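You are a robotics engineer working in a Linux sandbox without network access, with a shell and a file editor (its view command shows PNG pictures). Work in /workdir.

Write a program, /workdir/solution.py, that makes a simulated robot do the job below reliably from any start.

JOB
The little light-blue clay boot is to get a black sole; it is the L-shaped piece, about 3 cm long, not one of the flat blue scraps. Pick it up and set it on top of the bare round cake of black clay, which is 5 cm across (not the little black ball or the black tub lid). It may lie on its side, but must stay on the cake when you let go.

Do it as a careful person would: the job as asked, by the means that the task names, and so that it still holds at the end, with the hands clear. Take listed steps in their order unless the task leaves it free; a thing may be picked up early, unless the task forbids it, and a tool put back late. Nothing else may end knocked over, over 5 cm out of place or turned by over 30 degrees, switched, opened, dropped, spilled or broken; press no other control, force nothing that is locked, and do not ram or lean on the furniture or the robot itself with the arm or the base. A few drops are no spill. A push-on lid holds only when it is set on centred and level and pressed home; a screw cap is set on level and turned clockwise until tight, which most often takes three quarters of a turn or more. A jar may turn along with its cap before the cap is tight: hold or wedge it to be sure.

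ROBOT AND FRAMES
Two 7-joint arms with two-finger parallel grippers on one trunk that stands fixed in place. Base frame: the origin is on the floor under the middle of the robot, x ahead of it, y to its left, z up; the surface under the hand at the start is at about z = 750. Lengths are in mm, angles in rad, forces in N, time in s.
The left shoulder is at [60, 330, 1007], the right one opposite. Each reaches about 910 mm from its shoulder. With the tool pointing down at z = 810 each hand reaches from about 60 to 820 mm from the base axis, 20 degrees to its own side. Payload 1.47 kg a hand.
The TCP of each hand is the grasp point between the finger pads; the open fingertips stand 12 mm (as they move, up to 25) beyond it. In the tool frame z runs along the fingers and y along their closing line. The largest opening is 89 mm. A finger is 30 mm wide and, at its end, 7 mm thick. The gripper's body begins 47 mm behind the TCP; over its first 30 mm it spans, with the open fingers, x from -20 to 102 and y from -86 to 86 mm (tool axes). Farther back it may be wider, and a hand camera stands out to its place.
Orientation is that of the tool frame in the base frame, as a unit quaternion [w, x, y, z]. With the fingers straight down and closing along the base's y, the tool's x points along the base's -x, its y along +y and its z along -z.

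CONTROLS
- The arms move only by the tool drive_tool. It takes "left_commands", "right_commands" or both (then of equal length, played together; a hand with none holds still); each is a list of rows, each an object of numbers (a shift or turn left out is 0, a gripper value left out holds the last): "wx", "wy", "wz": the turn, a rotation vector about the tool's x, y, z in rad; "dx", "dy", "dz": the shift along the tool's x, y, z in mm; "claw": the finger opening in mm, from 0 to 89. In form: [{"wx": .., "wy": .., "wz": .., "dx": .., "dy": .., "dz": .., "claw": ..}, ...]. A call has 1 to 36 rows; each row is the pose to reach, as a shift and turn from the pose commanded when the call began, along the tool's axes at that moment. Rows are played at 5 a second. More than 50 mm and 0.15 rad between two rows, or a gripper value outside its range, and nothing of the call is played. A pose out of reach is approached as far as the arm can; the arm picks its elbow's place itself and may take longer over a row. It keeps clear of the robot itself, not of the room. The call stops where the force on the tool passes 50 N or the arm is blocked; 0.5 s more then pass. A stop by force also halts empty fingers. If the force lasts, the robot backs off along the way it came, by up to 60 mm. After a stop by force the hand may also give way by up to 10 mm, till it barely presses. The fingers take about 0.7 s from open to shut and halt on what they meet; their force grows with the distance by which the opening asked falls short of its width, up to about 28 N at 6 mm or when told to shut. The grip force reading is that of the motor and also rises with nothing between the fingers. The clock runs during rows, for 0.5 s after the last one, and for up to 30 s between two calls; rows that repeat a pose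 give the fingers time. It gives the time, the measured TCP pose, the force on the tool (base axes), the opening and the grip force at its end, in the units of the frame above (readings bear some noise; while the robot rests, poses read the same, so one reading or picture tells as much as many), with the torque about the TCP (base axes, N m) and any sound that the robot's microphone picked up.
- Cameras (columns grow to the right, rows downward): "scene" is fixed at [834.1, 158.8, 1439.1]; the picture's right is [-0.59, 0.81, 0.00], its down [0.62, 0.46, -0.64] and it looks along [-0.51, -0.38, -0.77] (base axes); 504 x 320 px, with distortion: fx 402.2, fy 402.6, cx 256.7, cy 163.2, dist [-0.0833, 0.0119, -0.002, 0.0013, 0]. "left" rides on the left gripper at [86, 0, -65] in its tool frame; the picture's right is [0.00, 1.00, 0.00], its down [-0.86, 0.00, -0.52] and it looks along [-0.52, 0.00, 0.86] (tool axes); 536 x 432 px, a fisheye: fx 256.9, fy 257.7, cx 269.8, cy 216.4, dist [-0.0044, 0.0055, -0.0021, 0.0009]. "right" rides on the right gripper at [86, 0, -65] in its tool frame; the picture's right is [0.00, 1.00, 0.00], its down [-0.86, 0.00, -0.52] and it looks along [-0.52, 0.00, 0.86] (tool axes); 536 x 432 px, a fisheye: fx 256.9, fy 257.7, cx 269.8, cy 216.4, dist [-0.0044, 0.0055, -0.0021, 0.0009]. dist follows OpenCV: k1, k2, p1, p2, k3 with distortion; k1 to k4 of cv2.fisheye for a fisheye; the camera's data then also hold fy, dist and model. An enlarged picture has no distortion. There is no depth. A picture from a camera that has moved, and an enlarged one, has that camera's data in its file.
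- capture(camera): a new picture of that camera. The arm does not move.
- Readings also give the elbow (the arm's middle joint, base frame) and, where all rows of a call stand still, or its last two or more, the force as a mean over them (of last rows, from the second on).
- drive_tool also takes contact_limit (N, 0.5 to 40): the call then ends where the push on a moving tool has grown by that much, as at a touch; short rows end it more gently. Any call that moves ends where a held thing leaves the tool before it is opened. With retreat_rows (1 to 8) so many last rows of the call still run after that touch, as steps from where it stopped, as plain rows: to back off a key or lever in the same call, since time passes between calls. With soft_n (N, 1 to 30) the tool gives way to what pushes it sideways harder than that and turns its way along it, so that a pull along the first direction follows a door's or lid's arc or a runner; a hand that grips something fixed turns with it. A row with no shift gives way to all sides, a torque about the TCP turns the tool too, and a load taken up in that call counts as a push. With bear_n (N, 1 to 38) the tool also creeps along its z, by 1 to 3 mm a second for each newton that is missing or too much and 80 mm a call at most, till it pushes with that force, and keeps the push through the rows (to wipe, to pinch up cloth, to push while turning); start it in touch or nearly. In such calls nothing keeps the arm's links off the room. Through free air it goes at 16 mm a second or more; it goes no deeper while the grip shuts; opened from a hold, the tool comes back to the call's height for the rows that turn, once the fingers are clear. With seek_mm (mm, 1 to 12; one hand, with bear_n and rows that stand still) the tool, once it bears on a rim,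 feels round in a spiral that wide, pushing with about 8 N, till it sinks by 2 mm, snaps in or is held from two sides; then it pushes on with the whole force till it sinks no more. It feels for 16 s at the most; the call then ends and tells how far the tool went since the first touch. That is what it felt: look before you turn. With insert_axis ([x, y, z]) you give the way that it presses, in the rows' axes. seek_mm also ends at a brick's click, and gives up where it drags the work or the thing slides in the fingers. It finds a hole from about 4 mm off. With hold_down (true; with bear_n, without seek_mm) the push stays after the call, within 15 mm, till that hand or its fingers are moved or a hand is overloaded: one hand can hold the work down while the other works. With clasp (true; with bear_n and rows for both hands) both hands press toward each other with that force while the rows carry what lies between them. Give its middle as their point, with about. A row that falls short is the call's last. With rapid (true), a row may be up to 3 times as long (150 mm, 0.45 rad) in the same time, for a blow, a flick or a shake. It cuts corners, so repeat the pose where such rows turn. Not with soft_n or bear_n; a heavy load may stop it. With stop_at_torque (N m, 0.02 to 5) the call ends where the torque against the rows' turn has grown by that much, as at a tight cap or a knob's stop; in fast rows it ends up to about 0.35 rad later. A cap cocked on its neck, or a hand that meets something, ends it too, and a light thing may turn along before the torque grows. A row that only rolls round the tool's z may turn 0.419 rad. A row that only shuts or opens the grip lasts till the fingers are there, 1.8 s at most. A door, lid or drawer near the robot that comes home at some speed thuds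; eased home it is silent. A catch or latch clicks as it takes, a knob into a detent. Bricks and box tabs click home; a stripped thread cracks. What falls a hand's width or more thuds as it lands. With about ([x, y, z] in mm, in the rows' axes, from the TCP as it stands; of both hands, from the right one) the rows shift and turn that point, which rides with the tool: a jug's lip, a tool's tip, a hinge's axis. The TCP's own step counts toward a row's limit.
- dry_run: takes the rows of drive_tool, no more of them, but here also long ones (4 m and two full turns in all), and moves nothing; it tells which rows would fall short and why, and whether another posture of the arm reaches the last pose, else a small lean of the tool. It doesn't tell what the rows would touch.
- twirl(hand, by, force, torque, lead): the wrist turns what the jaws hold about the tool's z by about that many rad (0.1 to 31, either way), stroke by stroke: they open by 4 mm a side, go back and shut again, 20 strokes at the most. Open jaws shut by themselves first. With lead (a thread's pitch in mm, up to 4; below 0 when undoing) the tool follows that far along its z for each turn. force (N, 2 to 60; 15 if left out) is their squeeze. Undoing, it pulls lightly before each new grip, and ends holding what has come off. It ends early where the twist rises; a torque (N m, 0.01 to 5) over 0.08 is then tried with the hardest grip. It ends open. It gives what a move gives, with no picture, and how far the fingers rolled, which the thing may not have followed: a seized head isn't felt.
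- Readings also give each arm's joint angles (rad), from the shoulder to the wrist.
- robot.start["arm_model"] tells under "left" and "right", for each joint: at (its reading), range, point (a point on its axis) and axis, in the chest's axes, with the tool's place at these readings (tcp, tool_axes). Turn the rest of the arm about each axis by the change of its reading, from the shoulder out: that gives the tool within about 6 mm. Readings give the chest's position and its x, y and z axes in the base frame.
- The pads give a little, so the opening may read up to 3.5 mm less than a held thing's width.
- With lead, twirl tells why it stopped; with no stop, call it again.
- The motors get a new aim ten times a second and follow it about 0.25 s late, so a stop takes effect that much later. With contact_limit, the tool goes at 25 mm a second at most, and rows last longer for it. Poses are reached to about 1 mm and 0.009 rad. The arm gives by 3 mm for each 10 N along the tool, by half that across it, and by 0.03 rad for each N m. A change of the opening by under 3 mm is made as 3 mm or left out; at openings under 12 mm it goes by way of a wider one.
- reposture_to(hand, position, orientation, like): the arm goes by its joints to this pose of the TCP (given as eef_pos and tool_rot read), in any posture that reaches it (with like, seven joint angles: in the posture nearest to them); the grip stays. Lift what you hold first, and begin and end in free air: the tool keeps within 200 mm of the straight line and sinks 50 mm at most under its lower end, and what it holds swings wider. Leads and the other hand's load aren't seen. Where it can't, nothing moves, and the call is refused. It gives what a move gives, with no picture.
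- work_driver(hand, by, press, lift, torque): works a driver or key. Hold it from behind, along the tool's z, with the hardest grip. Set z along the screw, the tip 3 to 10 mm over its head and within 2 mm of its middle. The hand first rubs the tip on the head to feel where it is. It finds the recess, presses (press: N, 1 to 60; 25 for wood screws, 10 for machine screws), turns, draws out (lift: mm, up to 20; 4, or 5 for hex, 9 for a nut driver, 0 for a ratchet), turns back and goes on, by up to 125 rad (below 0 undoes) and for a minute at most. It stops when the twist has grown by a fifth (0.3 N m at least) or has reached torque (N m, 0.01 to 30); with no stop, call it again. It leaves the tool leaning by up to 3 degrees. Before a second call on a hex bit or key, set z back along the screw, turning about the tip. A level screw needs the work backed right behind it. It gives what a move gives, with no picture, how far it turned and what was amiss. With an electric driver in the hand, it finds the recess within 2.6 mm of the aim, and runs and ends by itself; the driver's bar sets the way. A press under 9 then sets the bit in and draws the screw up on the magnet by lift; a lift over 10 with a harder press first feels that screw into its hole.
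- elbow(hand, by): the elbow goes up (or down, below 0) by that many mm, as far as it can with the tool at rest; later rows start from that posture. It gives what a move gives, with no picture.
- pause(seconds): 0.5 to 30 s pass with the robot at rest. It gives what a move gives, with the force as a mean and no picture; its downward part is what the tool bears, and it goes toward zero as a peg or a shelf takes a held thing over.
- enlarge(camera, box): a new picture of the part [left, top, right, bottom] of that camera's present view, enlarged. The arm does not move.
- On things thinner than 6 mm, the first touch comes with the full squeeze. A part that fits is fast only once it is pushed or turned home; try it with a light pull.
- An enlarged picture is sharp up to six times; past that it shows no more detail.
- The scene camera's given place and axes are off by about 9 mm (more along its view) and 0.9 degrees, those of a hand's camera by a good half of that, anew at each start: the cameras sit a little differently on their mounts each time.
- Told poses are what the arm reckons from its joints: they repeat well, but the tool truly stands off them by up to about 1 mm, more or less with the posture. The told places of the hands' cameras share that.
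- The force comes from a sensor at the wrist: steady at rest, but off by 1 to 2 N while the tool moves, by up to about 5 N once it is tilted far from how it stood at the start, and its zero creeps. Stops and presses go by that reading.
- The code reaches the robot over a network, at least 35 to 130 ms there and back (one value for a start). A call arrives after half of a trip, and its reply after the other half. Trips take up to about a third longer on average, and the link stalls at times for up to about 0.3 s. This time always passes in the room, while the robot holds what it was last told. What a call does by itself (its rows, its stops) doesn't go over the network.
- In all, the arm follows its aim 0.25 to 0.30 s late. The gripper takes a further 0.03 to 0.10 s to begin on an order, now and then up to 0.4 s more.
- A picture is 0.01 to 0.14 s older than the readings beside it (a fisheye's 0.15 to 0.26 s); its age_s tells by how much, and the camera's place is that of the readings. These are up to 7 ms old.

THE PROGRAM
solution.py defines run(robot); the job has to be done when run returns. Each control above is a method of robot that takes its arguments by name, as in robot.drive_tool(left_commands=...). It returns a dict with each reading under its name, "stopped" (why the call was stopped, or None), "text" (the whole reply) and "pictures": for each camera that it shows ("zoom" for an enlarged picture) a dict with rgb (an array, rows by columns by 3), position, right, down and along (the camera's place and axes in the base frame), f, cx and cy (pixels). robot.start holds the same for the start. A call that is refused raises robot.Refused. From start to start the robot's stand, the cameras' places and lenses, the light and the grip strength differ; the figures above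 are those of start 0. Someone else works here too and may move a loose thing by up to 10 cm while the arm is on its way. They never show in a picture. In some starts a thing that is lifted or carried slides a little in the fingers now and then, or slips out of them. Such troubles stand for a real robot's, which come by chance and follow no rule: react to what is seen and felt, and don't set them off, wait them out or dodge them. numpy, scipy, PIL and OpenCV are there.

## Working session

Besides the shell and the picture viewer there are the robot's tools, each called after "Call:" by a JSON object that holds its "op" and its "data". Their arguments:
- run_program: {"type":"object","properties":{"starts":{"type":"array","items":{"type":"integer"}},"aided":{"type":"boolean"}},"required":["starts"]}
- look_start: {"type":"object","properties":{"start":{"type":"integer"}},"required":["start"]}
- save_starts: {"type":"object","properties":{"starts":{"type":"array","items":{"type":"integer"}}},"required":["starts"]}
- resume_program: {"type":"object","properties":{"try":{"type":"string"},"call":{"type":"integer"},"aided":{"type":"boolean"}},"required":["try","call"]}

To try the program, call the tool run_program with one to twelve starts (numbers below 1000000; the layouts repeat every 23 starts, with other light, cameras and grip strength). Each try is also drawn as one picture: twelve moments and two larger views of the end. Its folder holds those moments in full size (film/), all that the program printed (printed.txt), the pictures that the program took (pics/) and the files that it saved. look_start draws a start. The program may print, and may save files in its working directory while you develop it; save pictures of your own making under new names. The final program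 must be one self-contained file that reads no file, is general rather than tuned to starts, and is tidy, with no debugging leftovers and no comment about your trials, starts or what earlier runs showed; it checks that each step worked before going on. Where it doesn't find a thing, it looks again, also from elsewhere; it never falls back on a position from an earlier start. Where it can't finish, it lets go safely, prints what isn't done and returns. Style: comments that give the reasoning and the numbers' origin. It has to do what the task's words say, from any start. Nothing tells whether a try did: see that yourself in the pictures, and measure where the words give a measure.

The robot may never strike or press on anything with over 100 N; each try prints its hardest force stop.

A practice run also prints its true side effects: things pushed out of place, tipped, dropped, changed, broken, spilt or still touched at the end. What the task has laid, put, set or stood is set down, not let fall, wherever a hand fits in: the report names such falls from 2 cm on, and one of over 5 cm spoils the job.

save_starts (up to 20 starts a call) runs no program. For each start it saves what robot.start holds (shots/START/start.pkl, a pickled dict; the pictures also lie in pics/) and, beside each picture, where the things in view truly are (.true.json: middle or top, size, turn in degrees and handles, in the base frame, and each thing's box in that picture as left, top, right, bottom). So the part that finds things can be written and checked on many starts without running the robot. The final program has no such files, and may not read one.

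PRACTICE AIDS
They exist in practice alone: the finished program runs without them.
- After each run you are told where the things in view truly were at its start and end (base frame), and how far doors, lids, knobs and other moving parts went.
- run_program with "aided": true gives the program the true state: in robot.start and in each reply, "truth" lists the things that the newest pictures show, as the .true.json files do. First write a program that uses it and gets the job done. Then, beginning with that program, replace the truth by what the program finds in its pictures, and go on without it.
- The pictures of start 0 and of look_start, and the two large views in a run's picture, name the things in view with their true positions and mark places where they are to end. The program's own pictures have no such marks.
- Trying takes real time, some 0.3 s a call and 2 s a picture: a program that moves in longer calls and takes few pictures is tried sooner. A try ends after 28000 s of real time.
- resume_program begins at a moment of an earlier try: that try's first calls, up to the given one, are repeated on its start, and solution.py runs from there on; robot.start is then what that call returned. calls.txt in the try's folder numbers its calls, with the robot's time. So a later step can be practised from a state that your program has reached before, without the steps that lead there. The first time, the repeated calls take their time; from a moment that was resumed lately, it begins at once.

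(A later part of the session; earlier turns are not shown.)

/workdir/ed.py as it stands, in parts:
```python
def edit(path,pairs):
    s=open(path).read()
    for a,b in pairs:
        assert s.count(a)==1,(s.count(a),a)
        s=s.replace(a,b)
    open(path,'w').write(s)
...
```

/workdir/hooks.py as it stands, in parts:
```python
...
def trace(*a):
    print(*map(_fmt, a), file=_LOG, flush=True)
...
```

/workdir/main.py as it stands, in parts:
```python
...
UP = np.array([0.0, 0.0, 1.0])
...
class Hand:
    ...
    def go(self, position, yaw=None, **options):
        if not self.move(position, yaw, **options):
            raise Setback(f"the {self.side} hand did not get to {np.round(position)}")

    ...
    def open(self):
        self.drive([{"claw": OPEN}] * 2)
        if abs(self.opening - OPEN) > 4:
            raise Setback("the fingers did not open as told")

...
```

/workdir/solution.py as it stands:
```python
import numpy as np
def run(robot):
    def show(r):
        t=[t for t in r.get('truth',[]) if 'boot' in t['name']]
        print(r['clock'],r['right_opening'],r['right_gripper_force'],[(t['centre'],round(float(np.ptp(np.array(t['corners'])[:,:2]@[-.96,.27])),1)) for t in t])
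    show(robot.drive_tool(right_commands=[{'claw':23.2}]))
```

```bash
cd /workdir && cat main.py
```

```text
"""Set the little blue clay boot on the cake of black clay, with the right hand.

Both things are found by laying simple solid models over their outlines in the hand
camera's pictures. The clay is too soft to show in the grip force, so every step is
checked by sight, and heights are felt with a light touch.

Lengths are in mm and angles in degrees. The fingers always point straight down; "yaw" is
the hand's turn about the upright: at 0 its camera is on the robot's side, at 90 on the right.
"""
from dataclasses import dataclass
from typing import Callable

import cv2
import numpy as np
from scipy.ndimage import map_coordinates
from scipy.optimize import minimize
from scipy.spatial.transform import Rotation

UP = np.array([0.0, 0.0, 1.0])
BENCH = 750.0              # height of the work surface, as given
LOOK_HEIGHT = BENCH + 200  # from here one fisheye picture takes in the whole craft mat
HIGH_REACH = 550.0         # a desk lamp hangs from x = 680 on: the raised wrist stays short of it
STEREO_BASE = 90.0         # shift between two views: 20 degrees of parallax, 2 to 4 mm in height
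# Places to look from (y, yaw): over the mat's middle, to either side of it, and turned.
STATIONS = [(-170, 76), (-40, 76), (-300, 76), (-170, 140)]
OPEN = 40.0                # leaves 7 mm to each side of the boot's 25 mm foot
SQUEEZE = 1.8              # the clay holds from about 1 mm on; the jaws stop within 0.6 mm
LIFT = 12.0                # carried this low over things, a boot that slips falls under 4 cm
TRIES = 6


class Setback(Exception):
    """A step did not work; the message says which."""


def tip_reach(opening):
    """How far the fingertips stand beyond the TCP: they swing out on an arc as they close."""
    return float(np.interp(opening, [12, 24, 34, 44, 70, 89], [25.9, 25.8, 24.4, 23.8, 20.4, 12]))


def fingers_down(yaw):
    """The tool's axes, as columns in the base frame."""
    return Rotation.from_euler("z", yaw, degrees=True).as_matrix() @ np.diag([-1.0, 1.0, -1.0])


# ---------------------------------------------------------------------------- pictures

class View:
    """A picture of the hand camera with its geometry.

    `hidden` lists bodies (sets of points) that may stand in front of what is looked for.
    """

    def __init__(self, picture, hand, hidden=()):
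        self.rgb = picture["rgb"]
        self.origin = np.array(picture["position"]) + hand.tool @ hand.mount_error
        self.axes = np.array([picture[k] for k in ("right", "down", "along")], float)
        self.focal = np.array([picture["f"], picture.get("fy", picture["f"])])
        self.centre = np.array([picture["cx"], picture["cy"]])
        # The fisheye is taken as equidistant: its further terms come to about a pixel.
        self.fisheye = picture.get("model") == "fisheye"
        self.hidden = self.cover(hidden)
        self.clear = 1 - (self.hidden | self.cover(hand.fingers()))

    def cover(self, bodies):
        mask = np.zeros(self.rgb.shape[:2], np.uint8)
        for body in bodies:
            pixels = np.clip(self.project(body.reshape(-1, 3)), -1e4, 1e4).astype(np.int32)
            cv2.fillConvexPoly(mask, cv2.convexHull(pixels), 1)
        return mask

    def project(self, points):
        q = (points - self.origin) @ self.axes.T
        if self.fisheye:
            r = np.maximum(np.linalg.norm(q[..., :2], axis=-1, keepdims=True), 1e-9)
            return self.centre + self.focal * q[..., :2] * np.arctan2(r, q[..., 2:]) / r
        return self.centre + self.focal * q[..., :2] / np.maximum(q[..., 2:], 1.0)

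    def ray(self, pixel):
        q = (np.asarray(pixel) - self.centre) / self.focal
        r = max(np.linalg.norm(q), 1e-9)
        angle = r if self.fisheye else np.arctan(r)
        return np.r_[q / r * np.sin(angle), np.cos(angle)] @ self.axes

    def at_height(self, pixel, z):
        ray = self.ray(pixel)
        return self.origin + ray * (z - self.origin[2]) / min(ray[2], -1e-3)

    def pixel_size(self, pixel, z):
        """The width in mm that a pixel takes in on a thing at height z."""
        here = self.ray(pixel)
        right, down = (self.ray(pixel + step) - here for step in np.eye(2))
        distance = np.linalg.norm(self.at_height(pixel, z) - self.origin)
        return distance * np.sqrt(np.linalg.norm(np.cross(right, down)))

    def sample(self, image, points):
        pixels = self.project(points)
        return map_coordinates(image, [pixels[..., 1], pixels[..., 0]], order=1, mode="nearest")


class Patch:
    """An area of one colour in a view, kept at about 4000 pixels so that fitting is quick."""

    BORDER = 50  # pixels of room around it for a model that does not fit yet

    def __init__(self, view, mask):
        self.view, self.mask = view, mask.astype(np.float32)
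        self.centre = np.argwhere(mask).mean(0)[::-1]
        self.scale = min(2.0, np.sqrt(4000 / mask.sum()))
        small, hidden = (
            np.pad(cv2.resize(image, None, fx=self.scale, fy=self.scale, interpolation=cv2.INTER_AREA), self.BORDER)
            for image in (self.mask, view.hidden.astype(np.float32)))
        left, top, width, height = cv2.boundingRect((small > 0).astype(np.uint8))
        window = np.s_[top - self.BORDER:top + height + self.BORDER, left - self.BORDER:left + width + self.BORDER]
        self.small, self.hidden = small[window].copy(), hidden[window].copy()
        self.corner = np.array([left, top]) - 2 * self.BORDER
        self.area = self.small.sum()

    def overlap(self, rings):
        """Shared area over joint area with a model's outline; its hidden parts do not count."""
        pixels = (self.view.project(rings) + 0.5) * self.scale - 0.5 - self.corner
        pixels = np.clip(pixels * 16, -1e5, 1e5).astype(np.int32)  # drawn to 1/16 pixel
        drawn = np.zeros(self.small.shape, np.uint8)
        for k in range(len(rings) - 1):
            cv2.fillConvexPoly(drawn, cv2.convexHull(pixels[k:k + 2].reshape(-1, 2)), 1, shift=4)
        count = cv2.countNonZero(drawn)
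        common, excused = (cv2.mean(image, drawn)[0] * count for image in (self.small, self.hidden))
        return common / (count - excused + self.area - common)


def blueness(rgb):
    """Blue over red, as a logarithm: light and colour cast then only add a constant."""
    return np.log((rgb[..., 2] + 8) / (rgb[..., 0] + 8))


def smooth_darkness(rgb):
    """High where it is dark and even, so that dark things which touch part at their edges."""
    light = np.log(rgb.mean(2) + 8)
    return -light - 3 * cv2.morphologyEx(light, cv2.MORPH_GRADIENT, np.ones((3, 3), np.uint8))


# ---------------------------------------------------------------------------- the two things

def stack(*slices):
    """A solid as a pile of ellipses, each given as (z, middle x, half length, half width)."""
    angle = np.linspace(0, 2 * np.pi, 20, endpoint=False)
    return np.array([np.c_[x + a * np.cos(angle), b * np.sin(angle), np.full(len(angle), z)]
                     for z, x, a, b in slices])


@dataclass
class Kind:
    name: str
    rings: np.ndarray  # its shape in its own axes, measured in enlarged pictures
    attitudes: list    # (yaw, pitch, roll) in which it may rest
    colour: Callable   # turns a picture into values that are high on it
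    contrast: float    # least step in these values at its outline
    narrowest: float   # lines thinner than this are not part of it
    areas: tuple       # bounds of its outline's area in mm^2, wide enough for any side and height
    radius: float      # of an enlarged picture that shows it with some surroundings
    sure: float        # an overlap in two views that nothing else on the bench comes near


# The boot's x runs toward the toe and its z up the leg. It lies on either side or stands.
BOOT = Kind(
    "boot",
    stack((-11.5, -0.6, 11.0, 4.6), (-9.0, 0.3, 12.5, 5.4), (-7.0, 0.2, 11.8, 5.2), (-3.5, -5.2, 6.2, 4.5),
          (-1.0, -6.5, 4.7, 4.6), (4.0, -7.8, 4.9, 4.8), (11.3, -8.9, 5.8, 5.8)),
    [(yaw, 0, roll) for yaw in range(0, 360, 15) for roll in (90, -90, 0)],
    blueness, contrast=0.07, narrowest=1, areas=(130, 750), radius=35, sure=0.85)
# 50 mm across and 22 high, flat over its middle 24 mm. The ball is half as wide, the lid far wider.
CAKE = Kind(
    "cake",
    stack((-11, 0, 19, 19), (-7, 0, 24, 24), (0, 0, 25, 25), (6, 0, 22, 22), (11, 0, 12, 12)),
    [(0, 0, 0)],
    smooth_darkness, contrast=0.16, narrowest=6, areas=(600, 3000), radius=52, sure=0.8)


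class Thing:
    """A model at a pose (x, y, z, yaw, pitch, roll), and how well it matches the patches."""

    def __init__(self, kind, pose, patches=()):
        self.kind, self.pose, self.patches = kind, np.array(pose, float), patches
        self.centre = self.pose[:3]
        self.axes = Rotation.from_euler("ZYX", self.pose[3:], degrees=True).as_matrix()
        self.rings = self.point(kind.rings)
        self.bottom, self.top = self.rings[..., 2].min(), self.rings[..., 2].max()
        self.match = np.mean([patch.overlap(self.rings) for patch in patches]) if patches else 0.0

    def point(self, own):
        return self.centre + np.asarray(own) @ self.axes.T


def ranked(things, least):
    """Those that match better than `least`, the best first."""
    return sorted((thing for thing in things if thing.match > least), key=lambda thing: -thing.match)


def patches_of(kind, view, z):
    """Areas of the kind's colour and rough size.

    No fixed threshold suits every light, so all are tried, and an area counts where it
    hardly grows from one threshold to the next: there it has a real edge.
    """
    values = kind.colour(cv2.GaussianBlur(view.rgb.astype(np.float32), (0, 0), 0.7 if view.fisheye else 1.5))
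    width = int(kind.narrowest / view.pixel_size(np.array(values.shape[::-1]) / 2, z)) | 1
    values = cv2.morphologyEx(values, cv2.MORPH_OPEN, cv2.getStructuringElement(cv2.MORPH_ELLIPSE, (width, width)))
    shown = values[view.clear > 0]
    if not shown.size:
        return []
    levels = np.arange(shown.max(), np.percentile(shown, 20) - kind.contrast, -kind.contrast / 2)
    layers = [cv2.connectedComponentsWithStats((values > level) * view.clear)[1:] for level in levels]
    found = []
    for (inner, boxes, _), (middle, sizes, centres), (outer, outer_sizes, _) in zip(layers, layers[1:], layers[2:]):
        for i in np.flatnonzero(boxes[1:, 4] >= 40) + 1:  # fewer pixels show no shape
            left, top, width, _, count = boxes[i]
            seed = top, left + np.argmax(inner[top, left:left + width] == i)
            growth, j = outer_sizes[outer[seed], 4] / count, middle[seed]
            if growth < 1.5 and sizes[j, 4] < shown.size / 2:
                if kind.areas[0] < sizes[j, 4] * view.pixel_size(centres[j], z) ** 2 < kind.areas[1]:
                    found.append((growth, middle == j))
    masks = []  # of areas that are much the same, the steadiest is kept
    for _, mask in sorted(found, key=lambda entry: entry[0]):
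        if all((mask & other).sum() < 0.7 * (mask | other).sum() for other in masks):
            masks.append(mask)
    return [Patch(view, mask) for mask in masks]


def crossing(patches):
    """The point nearest to the lines of sight through the patches' middles."""
    across = [np.eye(3) - np.outer(ray, ray) for ray in (p.view.ray(p.centre) for p in patches)]
    return np.linalg.lstsq(sum(across), sum(a @ p.view.origin for a, p in zip(across, patches)), rcond=None)[0]


def refine(thing, free):
    """Shift and turn a model, in the free parts of its pose, to its best match."""
    steps = np.diag([2.0, 2, 2, 8, 8, 8])[free]

    def moved(amounts):
        return Thing(thing.kind, thing.pose + amounts @ steps, thing.patches)

    def cost(amounts):  # a resting thing is hardly tilted: 20 degrees cost 0.01 of overlap
        return -moved(amounts).match + 2e-5 * np.sum((amounts @ steps)[4:] ** 2)

    simplex = np.vstack([np.zeros(len(free)), np.eye(len(free))])
    options = {"initial_simplex": simplex, "maxfev": 70 * len(free), "xatol": 0.03, "fatol": 1e-3}
    return moved(minimize(cost, simplex[0], method="Nelder-Mead", options=options).x)


def fit(kind, patches, z=None):
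    """The pose that best explains one patch at a known height z, or two from different views."""
    middle = crossing(patches) if z is None else patches[0].view.at_height(patches[0].centre, z)
    guesses = [Thing(kind, [*(middle - Thing(kind, [0, 0, 0, *attitude]).rings.mean((0, 1))), *attitude], patches)
               for attitude in kind.attitudes]
    free = [0, 1] + [2] * (z is None) + [3, 4, 5] * (len(guesses) > 1)
    return ranked((refine(guess, free) for guess in ranked(guesses, -1)[:3]), -1)[0]


# ---------------------------------------------------------------------------- the hand

class Hand:
    """One arm with its gripper and camera, moved by positions and yaws in the base frame."""

    def __init__(self, robot, side):
        self.robot, self.side = robot, side
        self.yaw = 0.0
        self.mount_error = np.zeros(3)  # of the camera's told place, in the tool's axes
        self.note(robot.start)
        self.camera = robot.start["pictures"][side]
        self.mount = {key: self.tool.T @ self.camera[key] for key in ("right", "down", "along")}
        self.mount["position"] = self.tool.T @ (self.camera["position"] - self.tcp)

    def note(self, reply):
        self.tcp = np.array(reply[f"{self.side}_eef_pos"], float)
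        self.tool = Rotation.from_quat(np.roll(reply[f"{self.side}_tool_rot"], -1)).as_matrix()
        self.opening = reply[f"{self.side}_opening"]
        yaw = np.degrees(np.arctan2(-self.tool[0, 1], self.tool[1, 1]))
        self.yaw += (yaw - self.yaw + 180) % 360 - 180  # counted on, as the wrist joint is
        return reply

    @property
    def tips(self):
        """The height of the fingertips."""
        return self.tcp[2] - tip_reach(self.opening)

    def fingers(self):
        """A hull around each finger: 30 by 7 mm at its end, thicker above, with some margin."""
        gap, tip = self.opening / 2, tip_reach(self.opening)
        corners = np.array([[x, gap + y, tip - back]
                            for back, half, thick in ((0, 16, 8.5), (25, 18, 20), (65, 22, 50))
                            for x in (-half, half) for y in (-0.5, thick)])
        return [self.tcp + (corners * [1, side, 1]) @ self.tool.T for side in (-1, 1)]

    def drive(self, rows, **options):
        try:
            return self.note(self.robot.drive_tool(**{f"{self.side}_commands": rows}, **options))
        except self.robot.Refused as refusal:
            raise Setback(f"a move was refused ({refusal})") from refusal

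    def row(self, pose):
        shift = self.tool.T @ (pose[:3] - self.tcp)
        turn = Rotation.from_matrix(self.tool.T @ fingers_down(pose[3])).as_rotvec()
        return dict(zip(("dx", "dy", "dz", "wx", "wy", "wz"), np.r_[shift, turn].tolist()))

    def move(self, position, yaw=None, step=30.0, **options):
< truncated lines 307-366 >
...gap + 7), tip - t, 0, s, 0] for t in np.linspace(1, 9, 5)]
        edges += [[t, s * gap, tip - 1, 0, -s, 0] for t in np.linspace(-8, 12, 5)]
    points, outward = (part @ hand.tool.T for part in np.hsplit(np.array(edges), 2))
    error = np.zeros(3)
    for step, count, width in ((1.0, 13, 0.8), (0.3, 5, 0.3), (0.1, 5, 0.2)):  # coarse to fine
        line = np.arange(-count, count + 1) * step
        errors = error + np.stack(np.meshgrid(line, line, 2 * line), -1).reshape(-1, 3) @ view.axes
        seen = hand.tcp + points - errors[:, None]
        contrast = view.sample(light, seen + width * outward) - view.sample(light, seen - width * outward)
        scores = np.tanh(contrast / 0.5).mean(1)  # 1 if it is far brighter outside every edge
        error = errors[scores.argmax()]
    trace("calib", hand.tool.T @ error, scores.max())
    if scores.max() < 0.4:
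        return False
    hand.mount_error = hand.tool.T @ error
    return True


def get_ready(robot):
    """Park the left hand and bring the right one, calibrated, to where it can look."""
    left, hand = Hand(robot, "left"), Hand(robot, "right")
    left.go([400, 260, max(left.tcp[2], BENCH + 300)])
    y, yaw = STATIONS[0]
    # In this posture the elbow is up and the wrist can roll through all yaws from 0 to 360.
    hand.note(robot.reposture_to(
        hand="right", position=[HIGH_REACH - STEREO_BASE, y, LOOK_HEIGHT],
        orientation=np.roll(Rotation.from_matrix(fingers_down(yaw)).as_quat(), 1).tolist(),
        like=[0.26, 0.1, 0, 1.9, 0, 1.1, 2.2]))
    hand.open()
    for y, yaw in STATIONS:
        hand.go([HIGH_REACH - STEREO_BASE, y, LOOK_HEIGHT], yaw)
        if calibrate(hand):
            return hand
    print("The fingertips do not show clearly: going by the camera's told place.")
    return hand


# ---------------------------------------------------------------------------- finding

def look_at(hand, kind, point, hidden=()):
    """The thing at about that point, from an enlarged picture: a list of one, or empty."""
    view = hand.zoom(point, kind.radius, hidden)
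    return ranked((fit(kind, [patch], point[2]) for patch in patches_of(kind, view, point[2])), 0.7)[:1]


def spot(hand, kind, z, hidden=()):
    """What may be the thing in the camera's whole view, taken to be at height z; the best first."""
    rough = ranked((fit(kind, [patch], z) for patch in patches_of(kind, hand.look(hidden), z)), 0.6)
    found = []
    for guess in rough[:6]:  # at some 20 pixels across, only an enlarged picture tells them apart
        found += look_at(hand, kind, guess.centre, hidden)
        if ranked(found, kind.sure + 0.04):
            break
    trace("spot", kind.name, [round(t.match, 2) for t in rough], [round(t.match, 2) for t in found])
    return ranked(found, 0)


def locate(hand, kind, hidden=()):
    """Find a thing from two views, going on to other stations while there is doubt.

    From one side a flat scrap can pass for the boot, and the ball for a far cake. Two views
    fix size and thickness too: the right thing then overlaps by 0.8 to 0.97, others by less.
    """
    z = BENCH + 20  # half way between lying on the mat and on the drying board or the cake
    found = []
    for y, yaw in STATIONS:
        first_x, second_x = sorted([HIGH_REACH - STEREO_BASE, HIGH_REACH], key=lambda x: abs(x - hand.tcp[0]))
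        hand.go([first_x, y, LOOK_HEIGHT], yaw)
        for guess in spot(hand, kind, z, hidden)[:2]:
            hand.go([second_x, y, LOOK_HEIGHT], yaw)
            view = hand.zoom(guess.centre, kind.radius + 10, hidden)
            pairs = ([guess.patches[0], patch] for patch in patches_of(kind, view, z))
            things = [fit(kind, pair) for pair in pairs if abs(crossing(pair)[2] - z) < 45]
            trace("stereo", *ranked(things, 0)[:1])
            found = ranked(found + [thing for thing in things if -7 < thing.bottom - BENCH < 45], 0.78)
            if ranked(found, kind.sure):
                return found[0]
    if not found:
        raise Setback(f"the {kind.name} was not found")
    return found[0]


def rests_on(boot, cake):
    """Whether the boot's middle is well inside the cake's 25 mm radius, at the height of its top."""
    aside = np.linalg.norm((boot.rings.mean((0, 1)) - cake.centre)[:2])
    return aside < 16 and abs(boot.bottom - cake.top) < 12  # beside the cake it would be 22 mm lower


# ---------------------------------------------------------------------------- picking up

@dataclass
class Grip:
    """A way to pinch the boot, in the boot's own axes."""
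    turn: float    # of the jaws' closing line, from the boot's x toward its z
    ends: tuple    # where the pads meet the boot's outline
    middle: tuple  # the point that goes under the TCP
    hollow: float  # the part of the length between the ends that bears nothing

    def way(self, boot):
        return boot.axes @ [np.cos(np.radians(self.turn)), 0, np.sin(np.radians(self.turn))]

    def is_level(self, boot):
        return abs(self.way(boot)[2]) < 0.5  # within 30 degrees

    def pose(self, boot):
        """The hand's point and yaw, with the bulky camera side turned away from the back of the bench."""
        way = self.way(boot)
        yaw = (np.degrees(np.arctan2(way[1], way[0])) - 90 + 70) % 180 - 70
        return boot.point(self.middle), yaw % 360

    def dent(self, boot, cake):
        """How far inside the cake's rim, with 3 mm to spare, an open finger would come down."""
        point, yaw = self.pose(boot)
        across, along, _ = np.abs(fingers_down(yaw).T @ (cake.centre - point))
        # The fingers are 30 mm wide, and at the cake's height they reach 10 mm beyond the opening.
        return max(0, 28 - np.hypot(max(across - 15, 0), max(along - OPEN / 2 - 10, 0)))


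SOLE_AND_CUFF = (-6, 0, -11.5), (-8.9, 0, 11.3)  # the top 5 mm of the leg are a thin, open cuff
# Heel and toe hold best. The other grips are for a boot that has come to lie close to something.
GRIPS = [Grip(0, ((-12, 0, -9.5), (12.8, 0, -8.5)), (0, 0, -4), hollow=0),
         Grip(92, SOLE_AND_CUFF, (-2, 0, 0), hollow=5),
         Grip(90, SOLE_AND_CUFF, (-10, 0, 0), hollow=5)]
# This one needs no room behind the boot, but the fingers hide it, so it is not used for carrying.
BY_THE_TOE = Grip(95, ((6, 0, -11.5), (6, 0, -4.8)), (17, 0, -7), hollow=0)


def straddle(hand, boot, grip):
    """Bring the open fingers down on either side of the boot, to 2 mm over what it lies on.

    Returns the boot as seen from there, or None, with the hand raised, if a finger has no room.
    """
    point, yaw = grip.pose(boot)
    hover = max(boot.top + 18, BENCH + 45) + tip_reach(OPEN)  # clear of the board and the cake too
    # Turn first, and come in low from the robot's side: under the lamp, short of the bead sticks.
    hand.go(hand.tcp, yaw)
    hand.go([min(point[0], HIGH_REACH), point[1], hover + 25])
    hand.go([*point[:2], hover], contact_limit=5)
    near = look_at(hand, BOOT, boot.centre)
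    trace("hover", *near)
    if not near or np.linalg.norm(near[0].centre - boot.centre) > 8:
        raise Setback("the boot was no longer where it had been seen")
    boot = near[0]
    point, new_yaw = grip.pose(boot)
    hand.go([*point[:2], hover], yaw + (new_yaw - yaw + 90) % 180 - 90)

    # The boot is only 10 mm thick and its height is seen to 4 mm, so what it lies on is felt.
    touched = hand.feel_down(boot.bottom - 9, step=1.5, force=2)
    trace("touch", touched, hand.tips, boot.bottom)
    if hand.tips > boot.bottom + 8:
        withdraw(hand)
        return None
    support = hand.tips if touched else boot.bottom
    hand.go([*point[:2], support + 2 + tip_reach(OPEN)])  # closing, the tips swing out by 1.7 mm
    near = look_at(hand, BOOT, boot.centre + (support - boot.bottom) * UP)
    trace("straddle", *near)
    if not near or np.linalg.norm((grip.pose(near[0])[0] - hand.tcp)[:2]) > 9:
        raise Setback("the boot was not between the fingers")
    return near[0]


def edge_beyond(patch, point, way):
    """Where the outline really ends along `way`, within 6 mm of where the model has it."""
    along = np.arange(-6, 6, 0.1)
    probes = point + np.linspace(-1.5, 1.5, 5)[:, None, None] * np.cross(way, UP) + along[:, None] * way
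    inside = (patch.view.sample(patch.mask, probes) > 0.5).any(0)
    return point + way * along[inside].max(initial=-6)


def pinch(hand, boot, grip, squeeze):
    """Close on the boot to a little under its length, which is measured since clay keeps every squeeze."""
    way = hand.tool[:, 1] * np.sign(hand.tool[:, 1] @ grip.way(boot))
    ends = boot.point(grip.ends)
    first, last = edge_beyond(boot.patches[0], ends[0], -way), edge_beyond(boot.patches[0], ends[1], way)
    # Seen at a slant, an outline can look longer than the thing is, but the boot does not grow.
    length = min((last - first) @ way, (ends[1] - ends[0]) @ way) - grip.hollow
    point = grip.pose(boot)[0]
    point += way * ((first - point) @ way + length / 2)
    trace("length", length, (last - first) @ way, (point - hand.tcp) @ way, hand.yaw, grip.middle)
    hand.go([*point[:2], hand.tcp[2]], step=3)
    hand.close(max(length - squeeze, 4.0))  # never quite shut, which would cut the clay
    trace("closed", hand.opening, length - squeeze)


def draw_clear(hand, boot):
    """Slide a boot that lies against something 30 mm away by its toe: room for a finger at the heel."""
    near = BY_THE_TOE.is_level(boot) and straddle(hand, boot, BY_THE_TOE)
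    if near:
        pinch(hand, near, BY_THE_TOE, 1.2)
        hand.go(hand.tcp + np.r_[30 * near.axes[:2, 0], 1], step=3, contact_limit=3)


def pick(hand, boot, cake, squeeze):
    """Lift the boot a little and return its model in the tool's axes."""
    grips = [grip for grip in GRIPS if grip.is_level(boot)]
    for grip in sorted(grips, key=lambda grip: grip.dent(boot, cake)):
        near = straddle(hand, boot, grip)
        if near:
            break
    else:
        draw_clear(hand, boot)
        raise Setback("there was no room for the fingers beside the boot")
    pinch(hand, near, grip, squeeze)
    hand.go(hand.tcp + LIFT * UP, step=3)
    # The pads hide its ends, so it is only asked whether the rest fits the new place better than the old.
    lifted, middle = near.rings + LIFT * UP, near.centre + LIFT * UP
    seen = patches_of(BOOT, hand.zoom(middle, BOOT.radius), middle[2])
    trace("lift", hand.opening, [(round(p.overlap(lifted), 2), round(p.overlap(near.rings), 2)) for p in seen])
    if not any(patch.overlap(lifted) > max(0.3, patch.overlap(near.rings)) for patch in seen):
        raise Setback("the boot did not come up with the fingers")
    return (lifted - hand.tcp) @ hand.tool


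# ---------------------------------------------------------------------------- setting down

def in_hand(hand, held):
    """The held boot's model in the base frame."""
    return hand.tcp + held @ hand.tool.T


def holds(hand, held):
    """Whether the boot still shows between the fingers, though it may have slid a little."""
    rings = in_hand(hand, held)
    middle = rings.mean((0, 1))
    seen = patches_of(BOOT, hand.zoom(middle, BOOT.radius), middle[2])
    trace("carried", [round(p.overlap(rings), 2) for p in seen])
    return any(patch.overlap(rings) > 0.25 for patch in seen)


def find_again(hand, held, cake):
    """See the cake from the carrying height: under the hand or, if someone has moved it, nearby."""
    for turn in (0, 60, 60):  # turning shows what lies behind the fingers
        hand.go(hand.tcp, hand.yaw + turn * np.sign(180 - hand.yaw), contact_limit=5)
        hidden = [np.vstack(hand.fingers()), in_hand(hand, held)]
        near = look_at(hand, CAKE, cake.centre, hidden)
        for seen in ranked(near, CAKE.sure) or ranked(spot(hand, CAKE, cake.centre[2], hidden), CAKE.sure):
            trace("cake", seen)
            if np.linalg.norm(seen.centre - cake.centre) < 130:  # things are moved by 100 mm at most
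                return seen
    raise Setback("the cake was no longer where it had been seen")


def carry(hand, held, cake):
    """Bring the boot over the middle of the cake, as that is seen last."""
    def over(cake):
        return np.r_[(hand.tcp + cake.centre - in_hand(hand, held).mean((0, 1)))[:2], hand.tcp[2]]

    hand.go(hand.tcp + UP * max(0, cake.top + LIFT - hand.tips), step=3)
    for _ in range(4):
        hand.go(over(cake), step=12, contact_limit=5)
        if not holds(hand, held):
            raise Setback("the boot slipped out of the fingers")
        cake = find_again(hand, held, cake)
        if np.linalg.norm(over(cake) - hand.tcp) < 4:
            hand.go(over(cake))
            return cake
    raise Setback("the hand did not get over the cake")


def set_down(hand, height):
    """Lower the boot, which lies level with the fingertips, onto a surface at about that height.

    At 3.5 mm a second a touch of 1 N is felt 2 mm deep in the cake; these are taken back
    before the fingers open. The moving arm's own force noise can pass for so light a touch,
    so a stop above the expected height is only believed when it keeps coming.
    """
    for _ in range(5):
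        touched = hand.feel_down(BENCH - 5, step=0.7, force=1)
        trace("set", touched, hand.tips, height)
        if touched:
            hand.go(hand.tcp + 2 * UP, step=1)
        if hand.tips < height + 2:
            return


def withdraw(hand):
    """Let go, rise straight off the boot, and come back low from under the lamp."""
    hand.open()
    hand.go(hand.tcp + UP * max(30, BENCH + 45 - hand.tips), step=6)
    hand.go([min(hand.tcp[0], HIGH_REACH), hand.tcp[1], hand.tcp[2] + 25], contact_limit=5)


def transfer(hand, boot, cake, squeeze):
    """One go at the job. However it ends, the boot is set down rather than dropped, and the hand is clear."""
    try:
        held = pick(hand, boot, cake, squeeze)
        try:
            cake = carry(hand, held, cake)
        except Setback:
            if holds(hand, held):
                set_down(hand, BENCH + 3)  # the mat is 3 mm thick
            raise
        set_down(hand, cake.top)
    finally:
        withdraw(hand)


def run(robot):
    try:
        hand = get_ready(robot)
    except (Setback, robot.Refused) as setback:
        print(f"Not done: the boot was not moved, as the arm could not get ready: {setback}.")
        return
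    # Every round begins with a fresh look, which is also the check on the round before.
    for attempt in range(TRIES + 1):
        try:
            boot = locate(hand, BOOT)
            cake = locate(hand, CAKE, [boot.rings])
            if rests_on(boot, cake):
                print("Done: the boot lies on the cake.")
                return
            if attempt < TRIES:
                transfer(hand, boot, cake, SQUEEZE + 0.3 * attempt)  # a little firmer each time
        except Setback as setback:
            print(f"Setback: {setback}.")
    print("Not done: the boot was not seen lying on the cake.")
```

```bash
cd /workdir; cat build.sh; cat hooks.py; cat ed.py
```

```text
#!/bin/bash
# usage: build.sh [devfile]   (devfile is appended as module code)
cat main.py hooks.py $1 > solution.py
(cd /tmp && python3 -c "import runpy; runpy.run_path('/workdir/solution.py')") && rm -rf /tmp/dev_[0-9]* && echo built


# ---- dev only ----
import pickle, sys
_LOG = open('log.txt', 'w')
_T = {}
def _fmt(a):
    if isinstance(a, Thing):
        t = _T.get('smooth clay boot' if a.kind is BOOT else 'black clay lump')
        return f"{a.kind.name} {a.pose.round(1).tolist()} m={a.match:.3f} bot={a.bottom:.1f}" + (f" err={(a.centre - t).round(1).tolist()}" if t is not None else "")
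    if isinstance(a, np.ndarray): return str(a.round(1).tolist())
    if isinstance(a, (float, np.floating)): return f"{a:.2f}"
    return str(a).replace('np.float64', '').replace('np.float32', '')
def trace(*a):
    print(*map(_fmt, a), file=_LOG, flush=True)
_run = run
class _Spy:
    def __init__(s, r): s.r = r; s.start = r.start; s.Refused = r.Refused; s.see(r.start)
    def see(s, rep):
        for t in rep.get('truth', []):
            if t['name'] in ('smooth clay boot', 'black clay lump'):
                c = np.array(t['centre'])
                if t['name'] not in _T or np.abs(c - _T[t['name']]).max() > 0.5: trace('   TRUTH', t['name'], c, t['top_z'])
                _T[t['name']] = c
    def __getattr__(s, n):
        def f(**k):
            rep = getattr(s.r, n)(**k); s.see(rep)
            if rep.get('stopped'): trace('   stop', rep['stopped'][:18], rep['clock'], rep['right_contact_force'])
            return rep
        return f
def run(robot):
    _run(_Spy(robot))
import os
def take(name):
    for k in range(1000):
        try:
            os.mkdir(f'/tmp/{name}_{k}'); return k
        except FileExistsError: pass
def edit(path,pairs):
    s=open(path).read()
    for a,b in pairs:
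        assert s.count(a)==1,(s.count(a),a)
        s=s.replace(a,b)
    open(path,'w').write(s)
def between(path,a,b,new):
    s=open(path).read(); i=s.index(a); j=s.index(b,i) if b else len(s)
    open(path,'w').write(s[:i]+new+s[j:])
```

```bash
cd /workdir && sed -n 300,372p main.py
```

```text
    def row(self, pose):
        shift = self.tool.T @ (pose[:3] - self.tcp)
        turn = Rotation.from_matrix(self.tool.T @ fingers_down(pose[3])).as_rotvec()
        return dict(zip(("dx", "dy", "dz", "wx", "wy", "wz"), np.r_[shift, turn].tolist()))

    def move(self, position, yaw=None, step=30.0, **options):
        """Move in a straight line, `step` mm or 7.5 degrees a row; tell whether it arrived."""
        start, goal = np.r_[self.tcp, self.yaw], np.r_[position, self.yaw if yaw is None else yaw]
        count = int(max(np.linalg.norm((goal - start)[:3]) / step, abs(goal - start)[3] / 7.5)) + 1
        path = np.linspace(start, goal, count + 1)[1:]
        # A call has at most 36 rows, two of them to settle, and must turn by under half a turn.
        per_call = 34 if abs(goal - start)[3] < 160 else 20
        for first in range(0, count, per_call):
            rows = [self.row(pose) for pose in path[first:first + per_call]]
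            if self.drive(rows + rows[-1:] * 2, **options)["stopped"]:
                return False
        return np.abs(np.r_[self.tcp, self.yaw] - goal).max() < 3

    def go(self, position, yaw=None, **options):
        if not self.move(position, yaw, **options):
            raise Setback(f"the {self.side} hand did not get to {np.round(position)}")

    def feel_down(self, lowest, step, force):
        """Lower the fingertips toward a height; tell whether they met something on the way."""
        return not self.move(self.tcp + (lowest - self.tips) * UP, step=step, contact_limit=force)

    def open(self):
        self.drive([{"claw": OPEN}] * 2)
        if abs(self.opening - OPEN) > 4:
            raise Setback("the fingers did not open as told")

    def close(self, opening):
        """Close in the smallest steps the jaws make, just over 3 mm: clay does not stop them,
        and one long stroke can press it flat before it settles at the opening asked."""
        count = max(1, int((self.opening - opening) / 3.3))
        self.drive([{"claw": claw} for claw in np.linspace(self.opening, opening, count + 1)[1:].tolist()])

    def look(self, hidden=()):
        return View(self.robot.capture(camera=self.side)["pictures"][self.side], self, hidden)

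    def zoom(self, point, radius, hidden=()):
        """An enlarged picture of what lies within `radius` of a point."""
        camera = {**self.camera, **{key: self.tool @ value for key, value in self.mount.items()}}
        camera["position"] = camera["position"] + self.tcp
        wide = View(camera, self)
        centre = wide.project(point)
        limit = np.array(wide.clear.shape[::-1])
        half = np.clip(radius / wide.pixel_size(centre, point[2]), 20, 150)
        centre = np.clip(centre, half, limit - half)  # the box has to lie inside the picture
        box = [int(v) for v in (*(centre - half), *(centre + half))]
        return View(self.robot.enlarge(camera=self.side, box=box)["pictures"]["zoom"], self, hidden)


def calibrate(hand):
    """Find where the camera really sits from the dark fingertips, whose places are known.

    Its told place is off by about 5 mm, nearly all the room that the fingers have beside
    the boot. Tells whether the fingertips stood out well enough from their background.
    """
    gap, tip = hand.opening / 2, tip_reach(hand.opening) - 2  # the outline ends 2 mm short of the rounded tip
    view = hand.zoom(hand.tcp + hand.tool @ [10, 0, tip - 3], 38)
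    light = np.log(cv2.GaussianBlur(view.rgb.astype(np.float32).mean(2), (0, 0), 1.0) + 8)
    edges = []  # points on each finger's end, outer side and pad, with the way out of the finger
    for s in (-1, 1):
        edges += [[15, s * (gap + t), tip, 0, 0, 1.6] for t in np.linspace(2.5, 6.3, 8)]
        edges += [[15, s * (gap + 7), tip - t, 0, s, 0] for t in np.linspace(1, 9, 5)]
        edges += [[t, s * gap, tip - 1, 0, -s, 0] for t in np.linspace(-8, 12, 5)]
    points, outward = (part @ hand.tool.T for part in np.hsplit(np.array(edges), 2))
    error = np.zeros(3)
    for step, count, width in ((1.0, 13, 0.8), (0.3, 5, 0.3), (0.1, 5, 0.2)):  # coarse to fine
        line = np.arange(-count, count + 1) * step
        errors = error + np.stack(np.meshgrid(line, line, 2 * line), -1).reshape(-1, 3) @ view.axes
        seen = hand.tcp + points - errors[:, None]
```

```bash
cd /workdir && ls runs | tail -30; grep -h '^set' runs/01[2-9]*/log.txt runs/02*/log.txt | sort -k3 -n | awk '{print $2,$3,$4,$3-$4}' | column -c 160
```

```text
019_start33
019_start34
019_start35
019_start36
019_start37
019_start38
020_start33
020_start34
020_start35
021_start34
021_start35
021_start36
021_start37
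022_start2
022_start38
022_start39
023_start34
023_start35
023_start36
023_start37
024_start3
024_start4
024_start5
024_start6
025_start5
026_start22
027_start22
028_start22
029_start22
030_start22bash: column: command not found
```

```bash
cd /workdir && grep -h '^set' runs/01[2-9]*/log.txt runs/02*/log.txt | sort -k3 -n | awk '{print $2,$3,$4,$3-$4}' | paste - - -; grep -h '^length\|^closed' runs/012*/log.txt runs/018*/log.txt runs/024*/log.txt | paste - - | head -40
```

```text
True 751.99 753.00 -1.01	True 752.28 753.00 -0.72	True 752.49 753.00 -0.51
True 752.89 753.00 -0.11	True 752.99 753.00 -0.01	True 753.09 753.00 0.09
True 772.19  772.19	True 772.49  772.49	True 772.59 774.73 -2.14
True 772.59 776.27 -3.68	True 772.68 775.76 -3.08	True 772.79 775.52 -2.73
True 772.80 775.96 -3.16	True 772.89 776.39 -3.5	True 772.89 777.32 -4.43
True 772.90 776.87 -3.97	True 773.03  773.03	True 773.14 778.21 -5.07
True 773.19 776.50 -3.31	True 773.19 776.52 -3.33	True 773.19 776.82 -3.63
True 773.24 775.47 -2.23	True 773.24 776.47 -3.23	True 773.29  773.29
True 773.29 775.66 -2.37	True 773.34 777.41 -4.07	True 773.39 775.12 -1.73
True 773.39 777.21 -3.82	True 773.43 776.05 -2.62	True 774.08 777.49 -3.41
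True 785.04  785.04		
length 24.25 0.19 73.74	length 24.22 0.75 74.31
length 24.99 -0.08 67.16	length 24.47 0.53 73.49
length 24.51 0.08 74.31	length 18.71 -2.33 73.01
length 24.23 0.16 74.47	length 24.59 0.01 67.98
length 24.89 0.58 63.18	length 24.80 0.35 67.41
length 24.92 -0.23 67.67	length 24.41 0.51 75.46
length 24.51 0.42 64.58	length 24.72 0.19 67.83
closed 22.40 22.92	length 24.60 0.01 66.74
closed 23.20 22.80	length 24.80 -0.51 68.24
closed 23.20 23.00	length 24.79 24.89 -0.04 67.98 (0, 0, -4)
closed 22.20 22.99	length 24.54 24.54 -0.95 96.16 (0, 0, -4)
closed 22.60 22.44	length 24.72 24.72 -0.10 68.08 (0, 0, -4)
closed 22.80 22.92	length 23.96 23.96 0.25 296.50 (0, 0, -4)
closed 21.60 21.86	length 24.64 24.64 0.91 67.98 (0, 0, -4)
closed 22.80 22.84	length 24.61 24.61 0.24 333.65 (0, 0, -4)
closed 22.00 22.51	length 18.91 18.91 -0.07 345.75 (0, 0, -4)
closed 16.40 16.51	length 24.79 24.89 -0.15 68.24 (0, 0, -4)
closed 22.80 22.99	length 24.06 24.06 0.98 15.63 (0, 0, -4)
closed 21.60 21.96	
```

```bash
cd /workdir && python3 - <<'E'
from ed import *
edit('main.py',[
('''        """Close in the smallest steps the jaws make, just over 3 mm: clay does not stop them,
        and one long stroke can press it flat before it settles at the opening asked."""
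''','''        """Close in steps of just over 3 mm, the smallest that the jaws make, to meet the clay slowly."""
'''),
('''        trace("set", touched, hand.tips, height)
        if touched:
            hand.go(hand.tcp + 2 * UP, step=1)
        if hand.tips < height + 2:
            return
''','''        trace("set", touched, hand.tips, height)
        down = hand.tips < height + 1.5
        if touched:
            hand.go(hand.tcp + 2 * UP, step=1)
        if down:
            return
'''),
])
E
cat > final.sh <<'E'
#!/bin/bash
grep -v '^\s*trace(' main.py > solution.py
(cd /tmp && python3 -c "import runpy; runpy.run_path('/workdir/solution.py')") && grep -c trace solution.py; wc -l solution.py
E
chmod +x final.sh; ./final.sh
python3 - <<'E'
import ast,sys
src=open('/workdir/solution.py').read()
t=ast.parse(src)
names={}
for n in ast.walk(t):
    if isinstance(n,ast.Name): names.setdefault(n.id,[0,0])[isinstance(n.ctx,ast.Load)]+=1
    if isinstance(n,ast.Attribute): names.setdefault(n.attr,[0,0])[isinstance(n.ctx,ast.Load)]+=1
    if isinstance(n,(ast.FunctionDef,ast.ClassDef)): names.setdefault(n.name,[0,0])[0]+=1
    if isinstance(n,ast.alias): names.setdefault(n.asname or n.name,[0,0])[0]+=1
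print([k for k,v in names.items() if v[1]==0])
print(max(len(l) for l in src.splitlines()))
E
```

```text
0
668 solution.py
['run', '__init__', '_']
116
```

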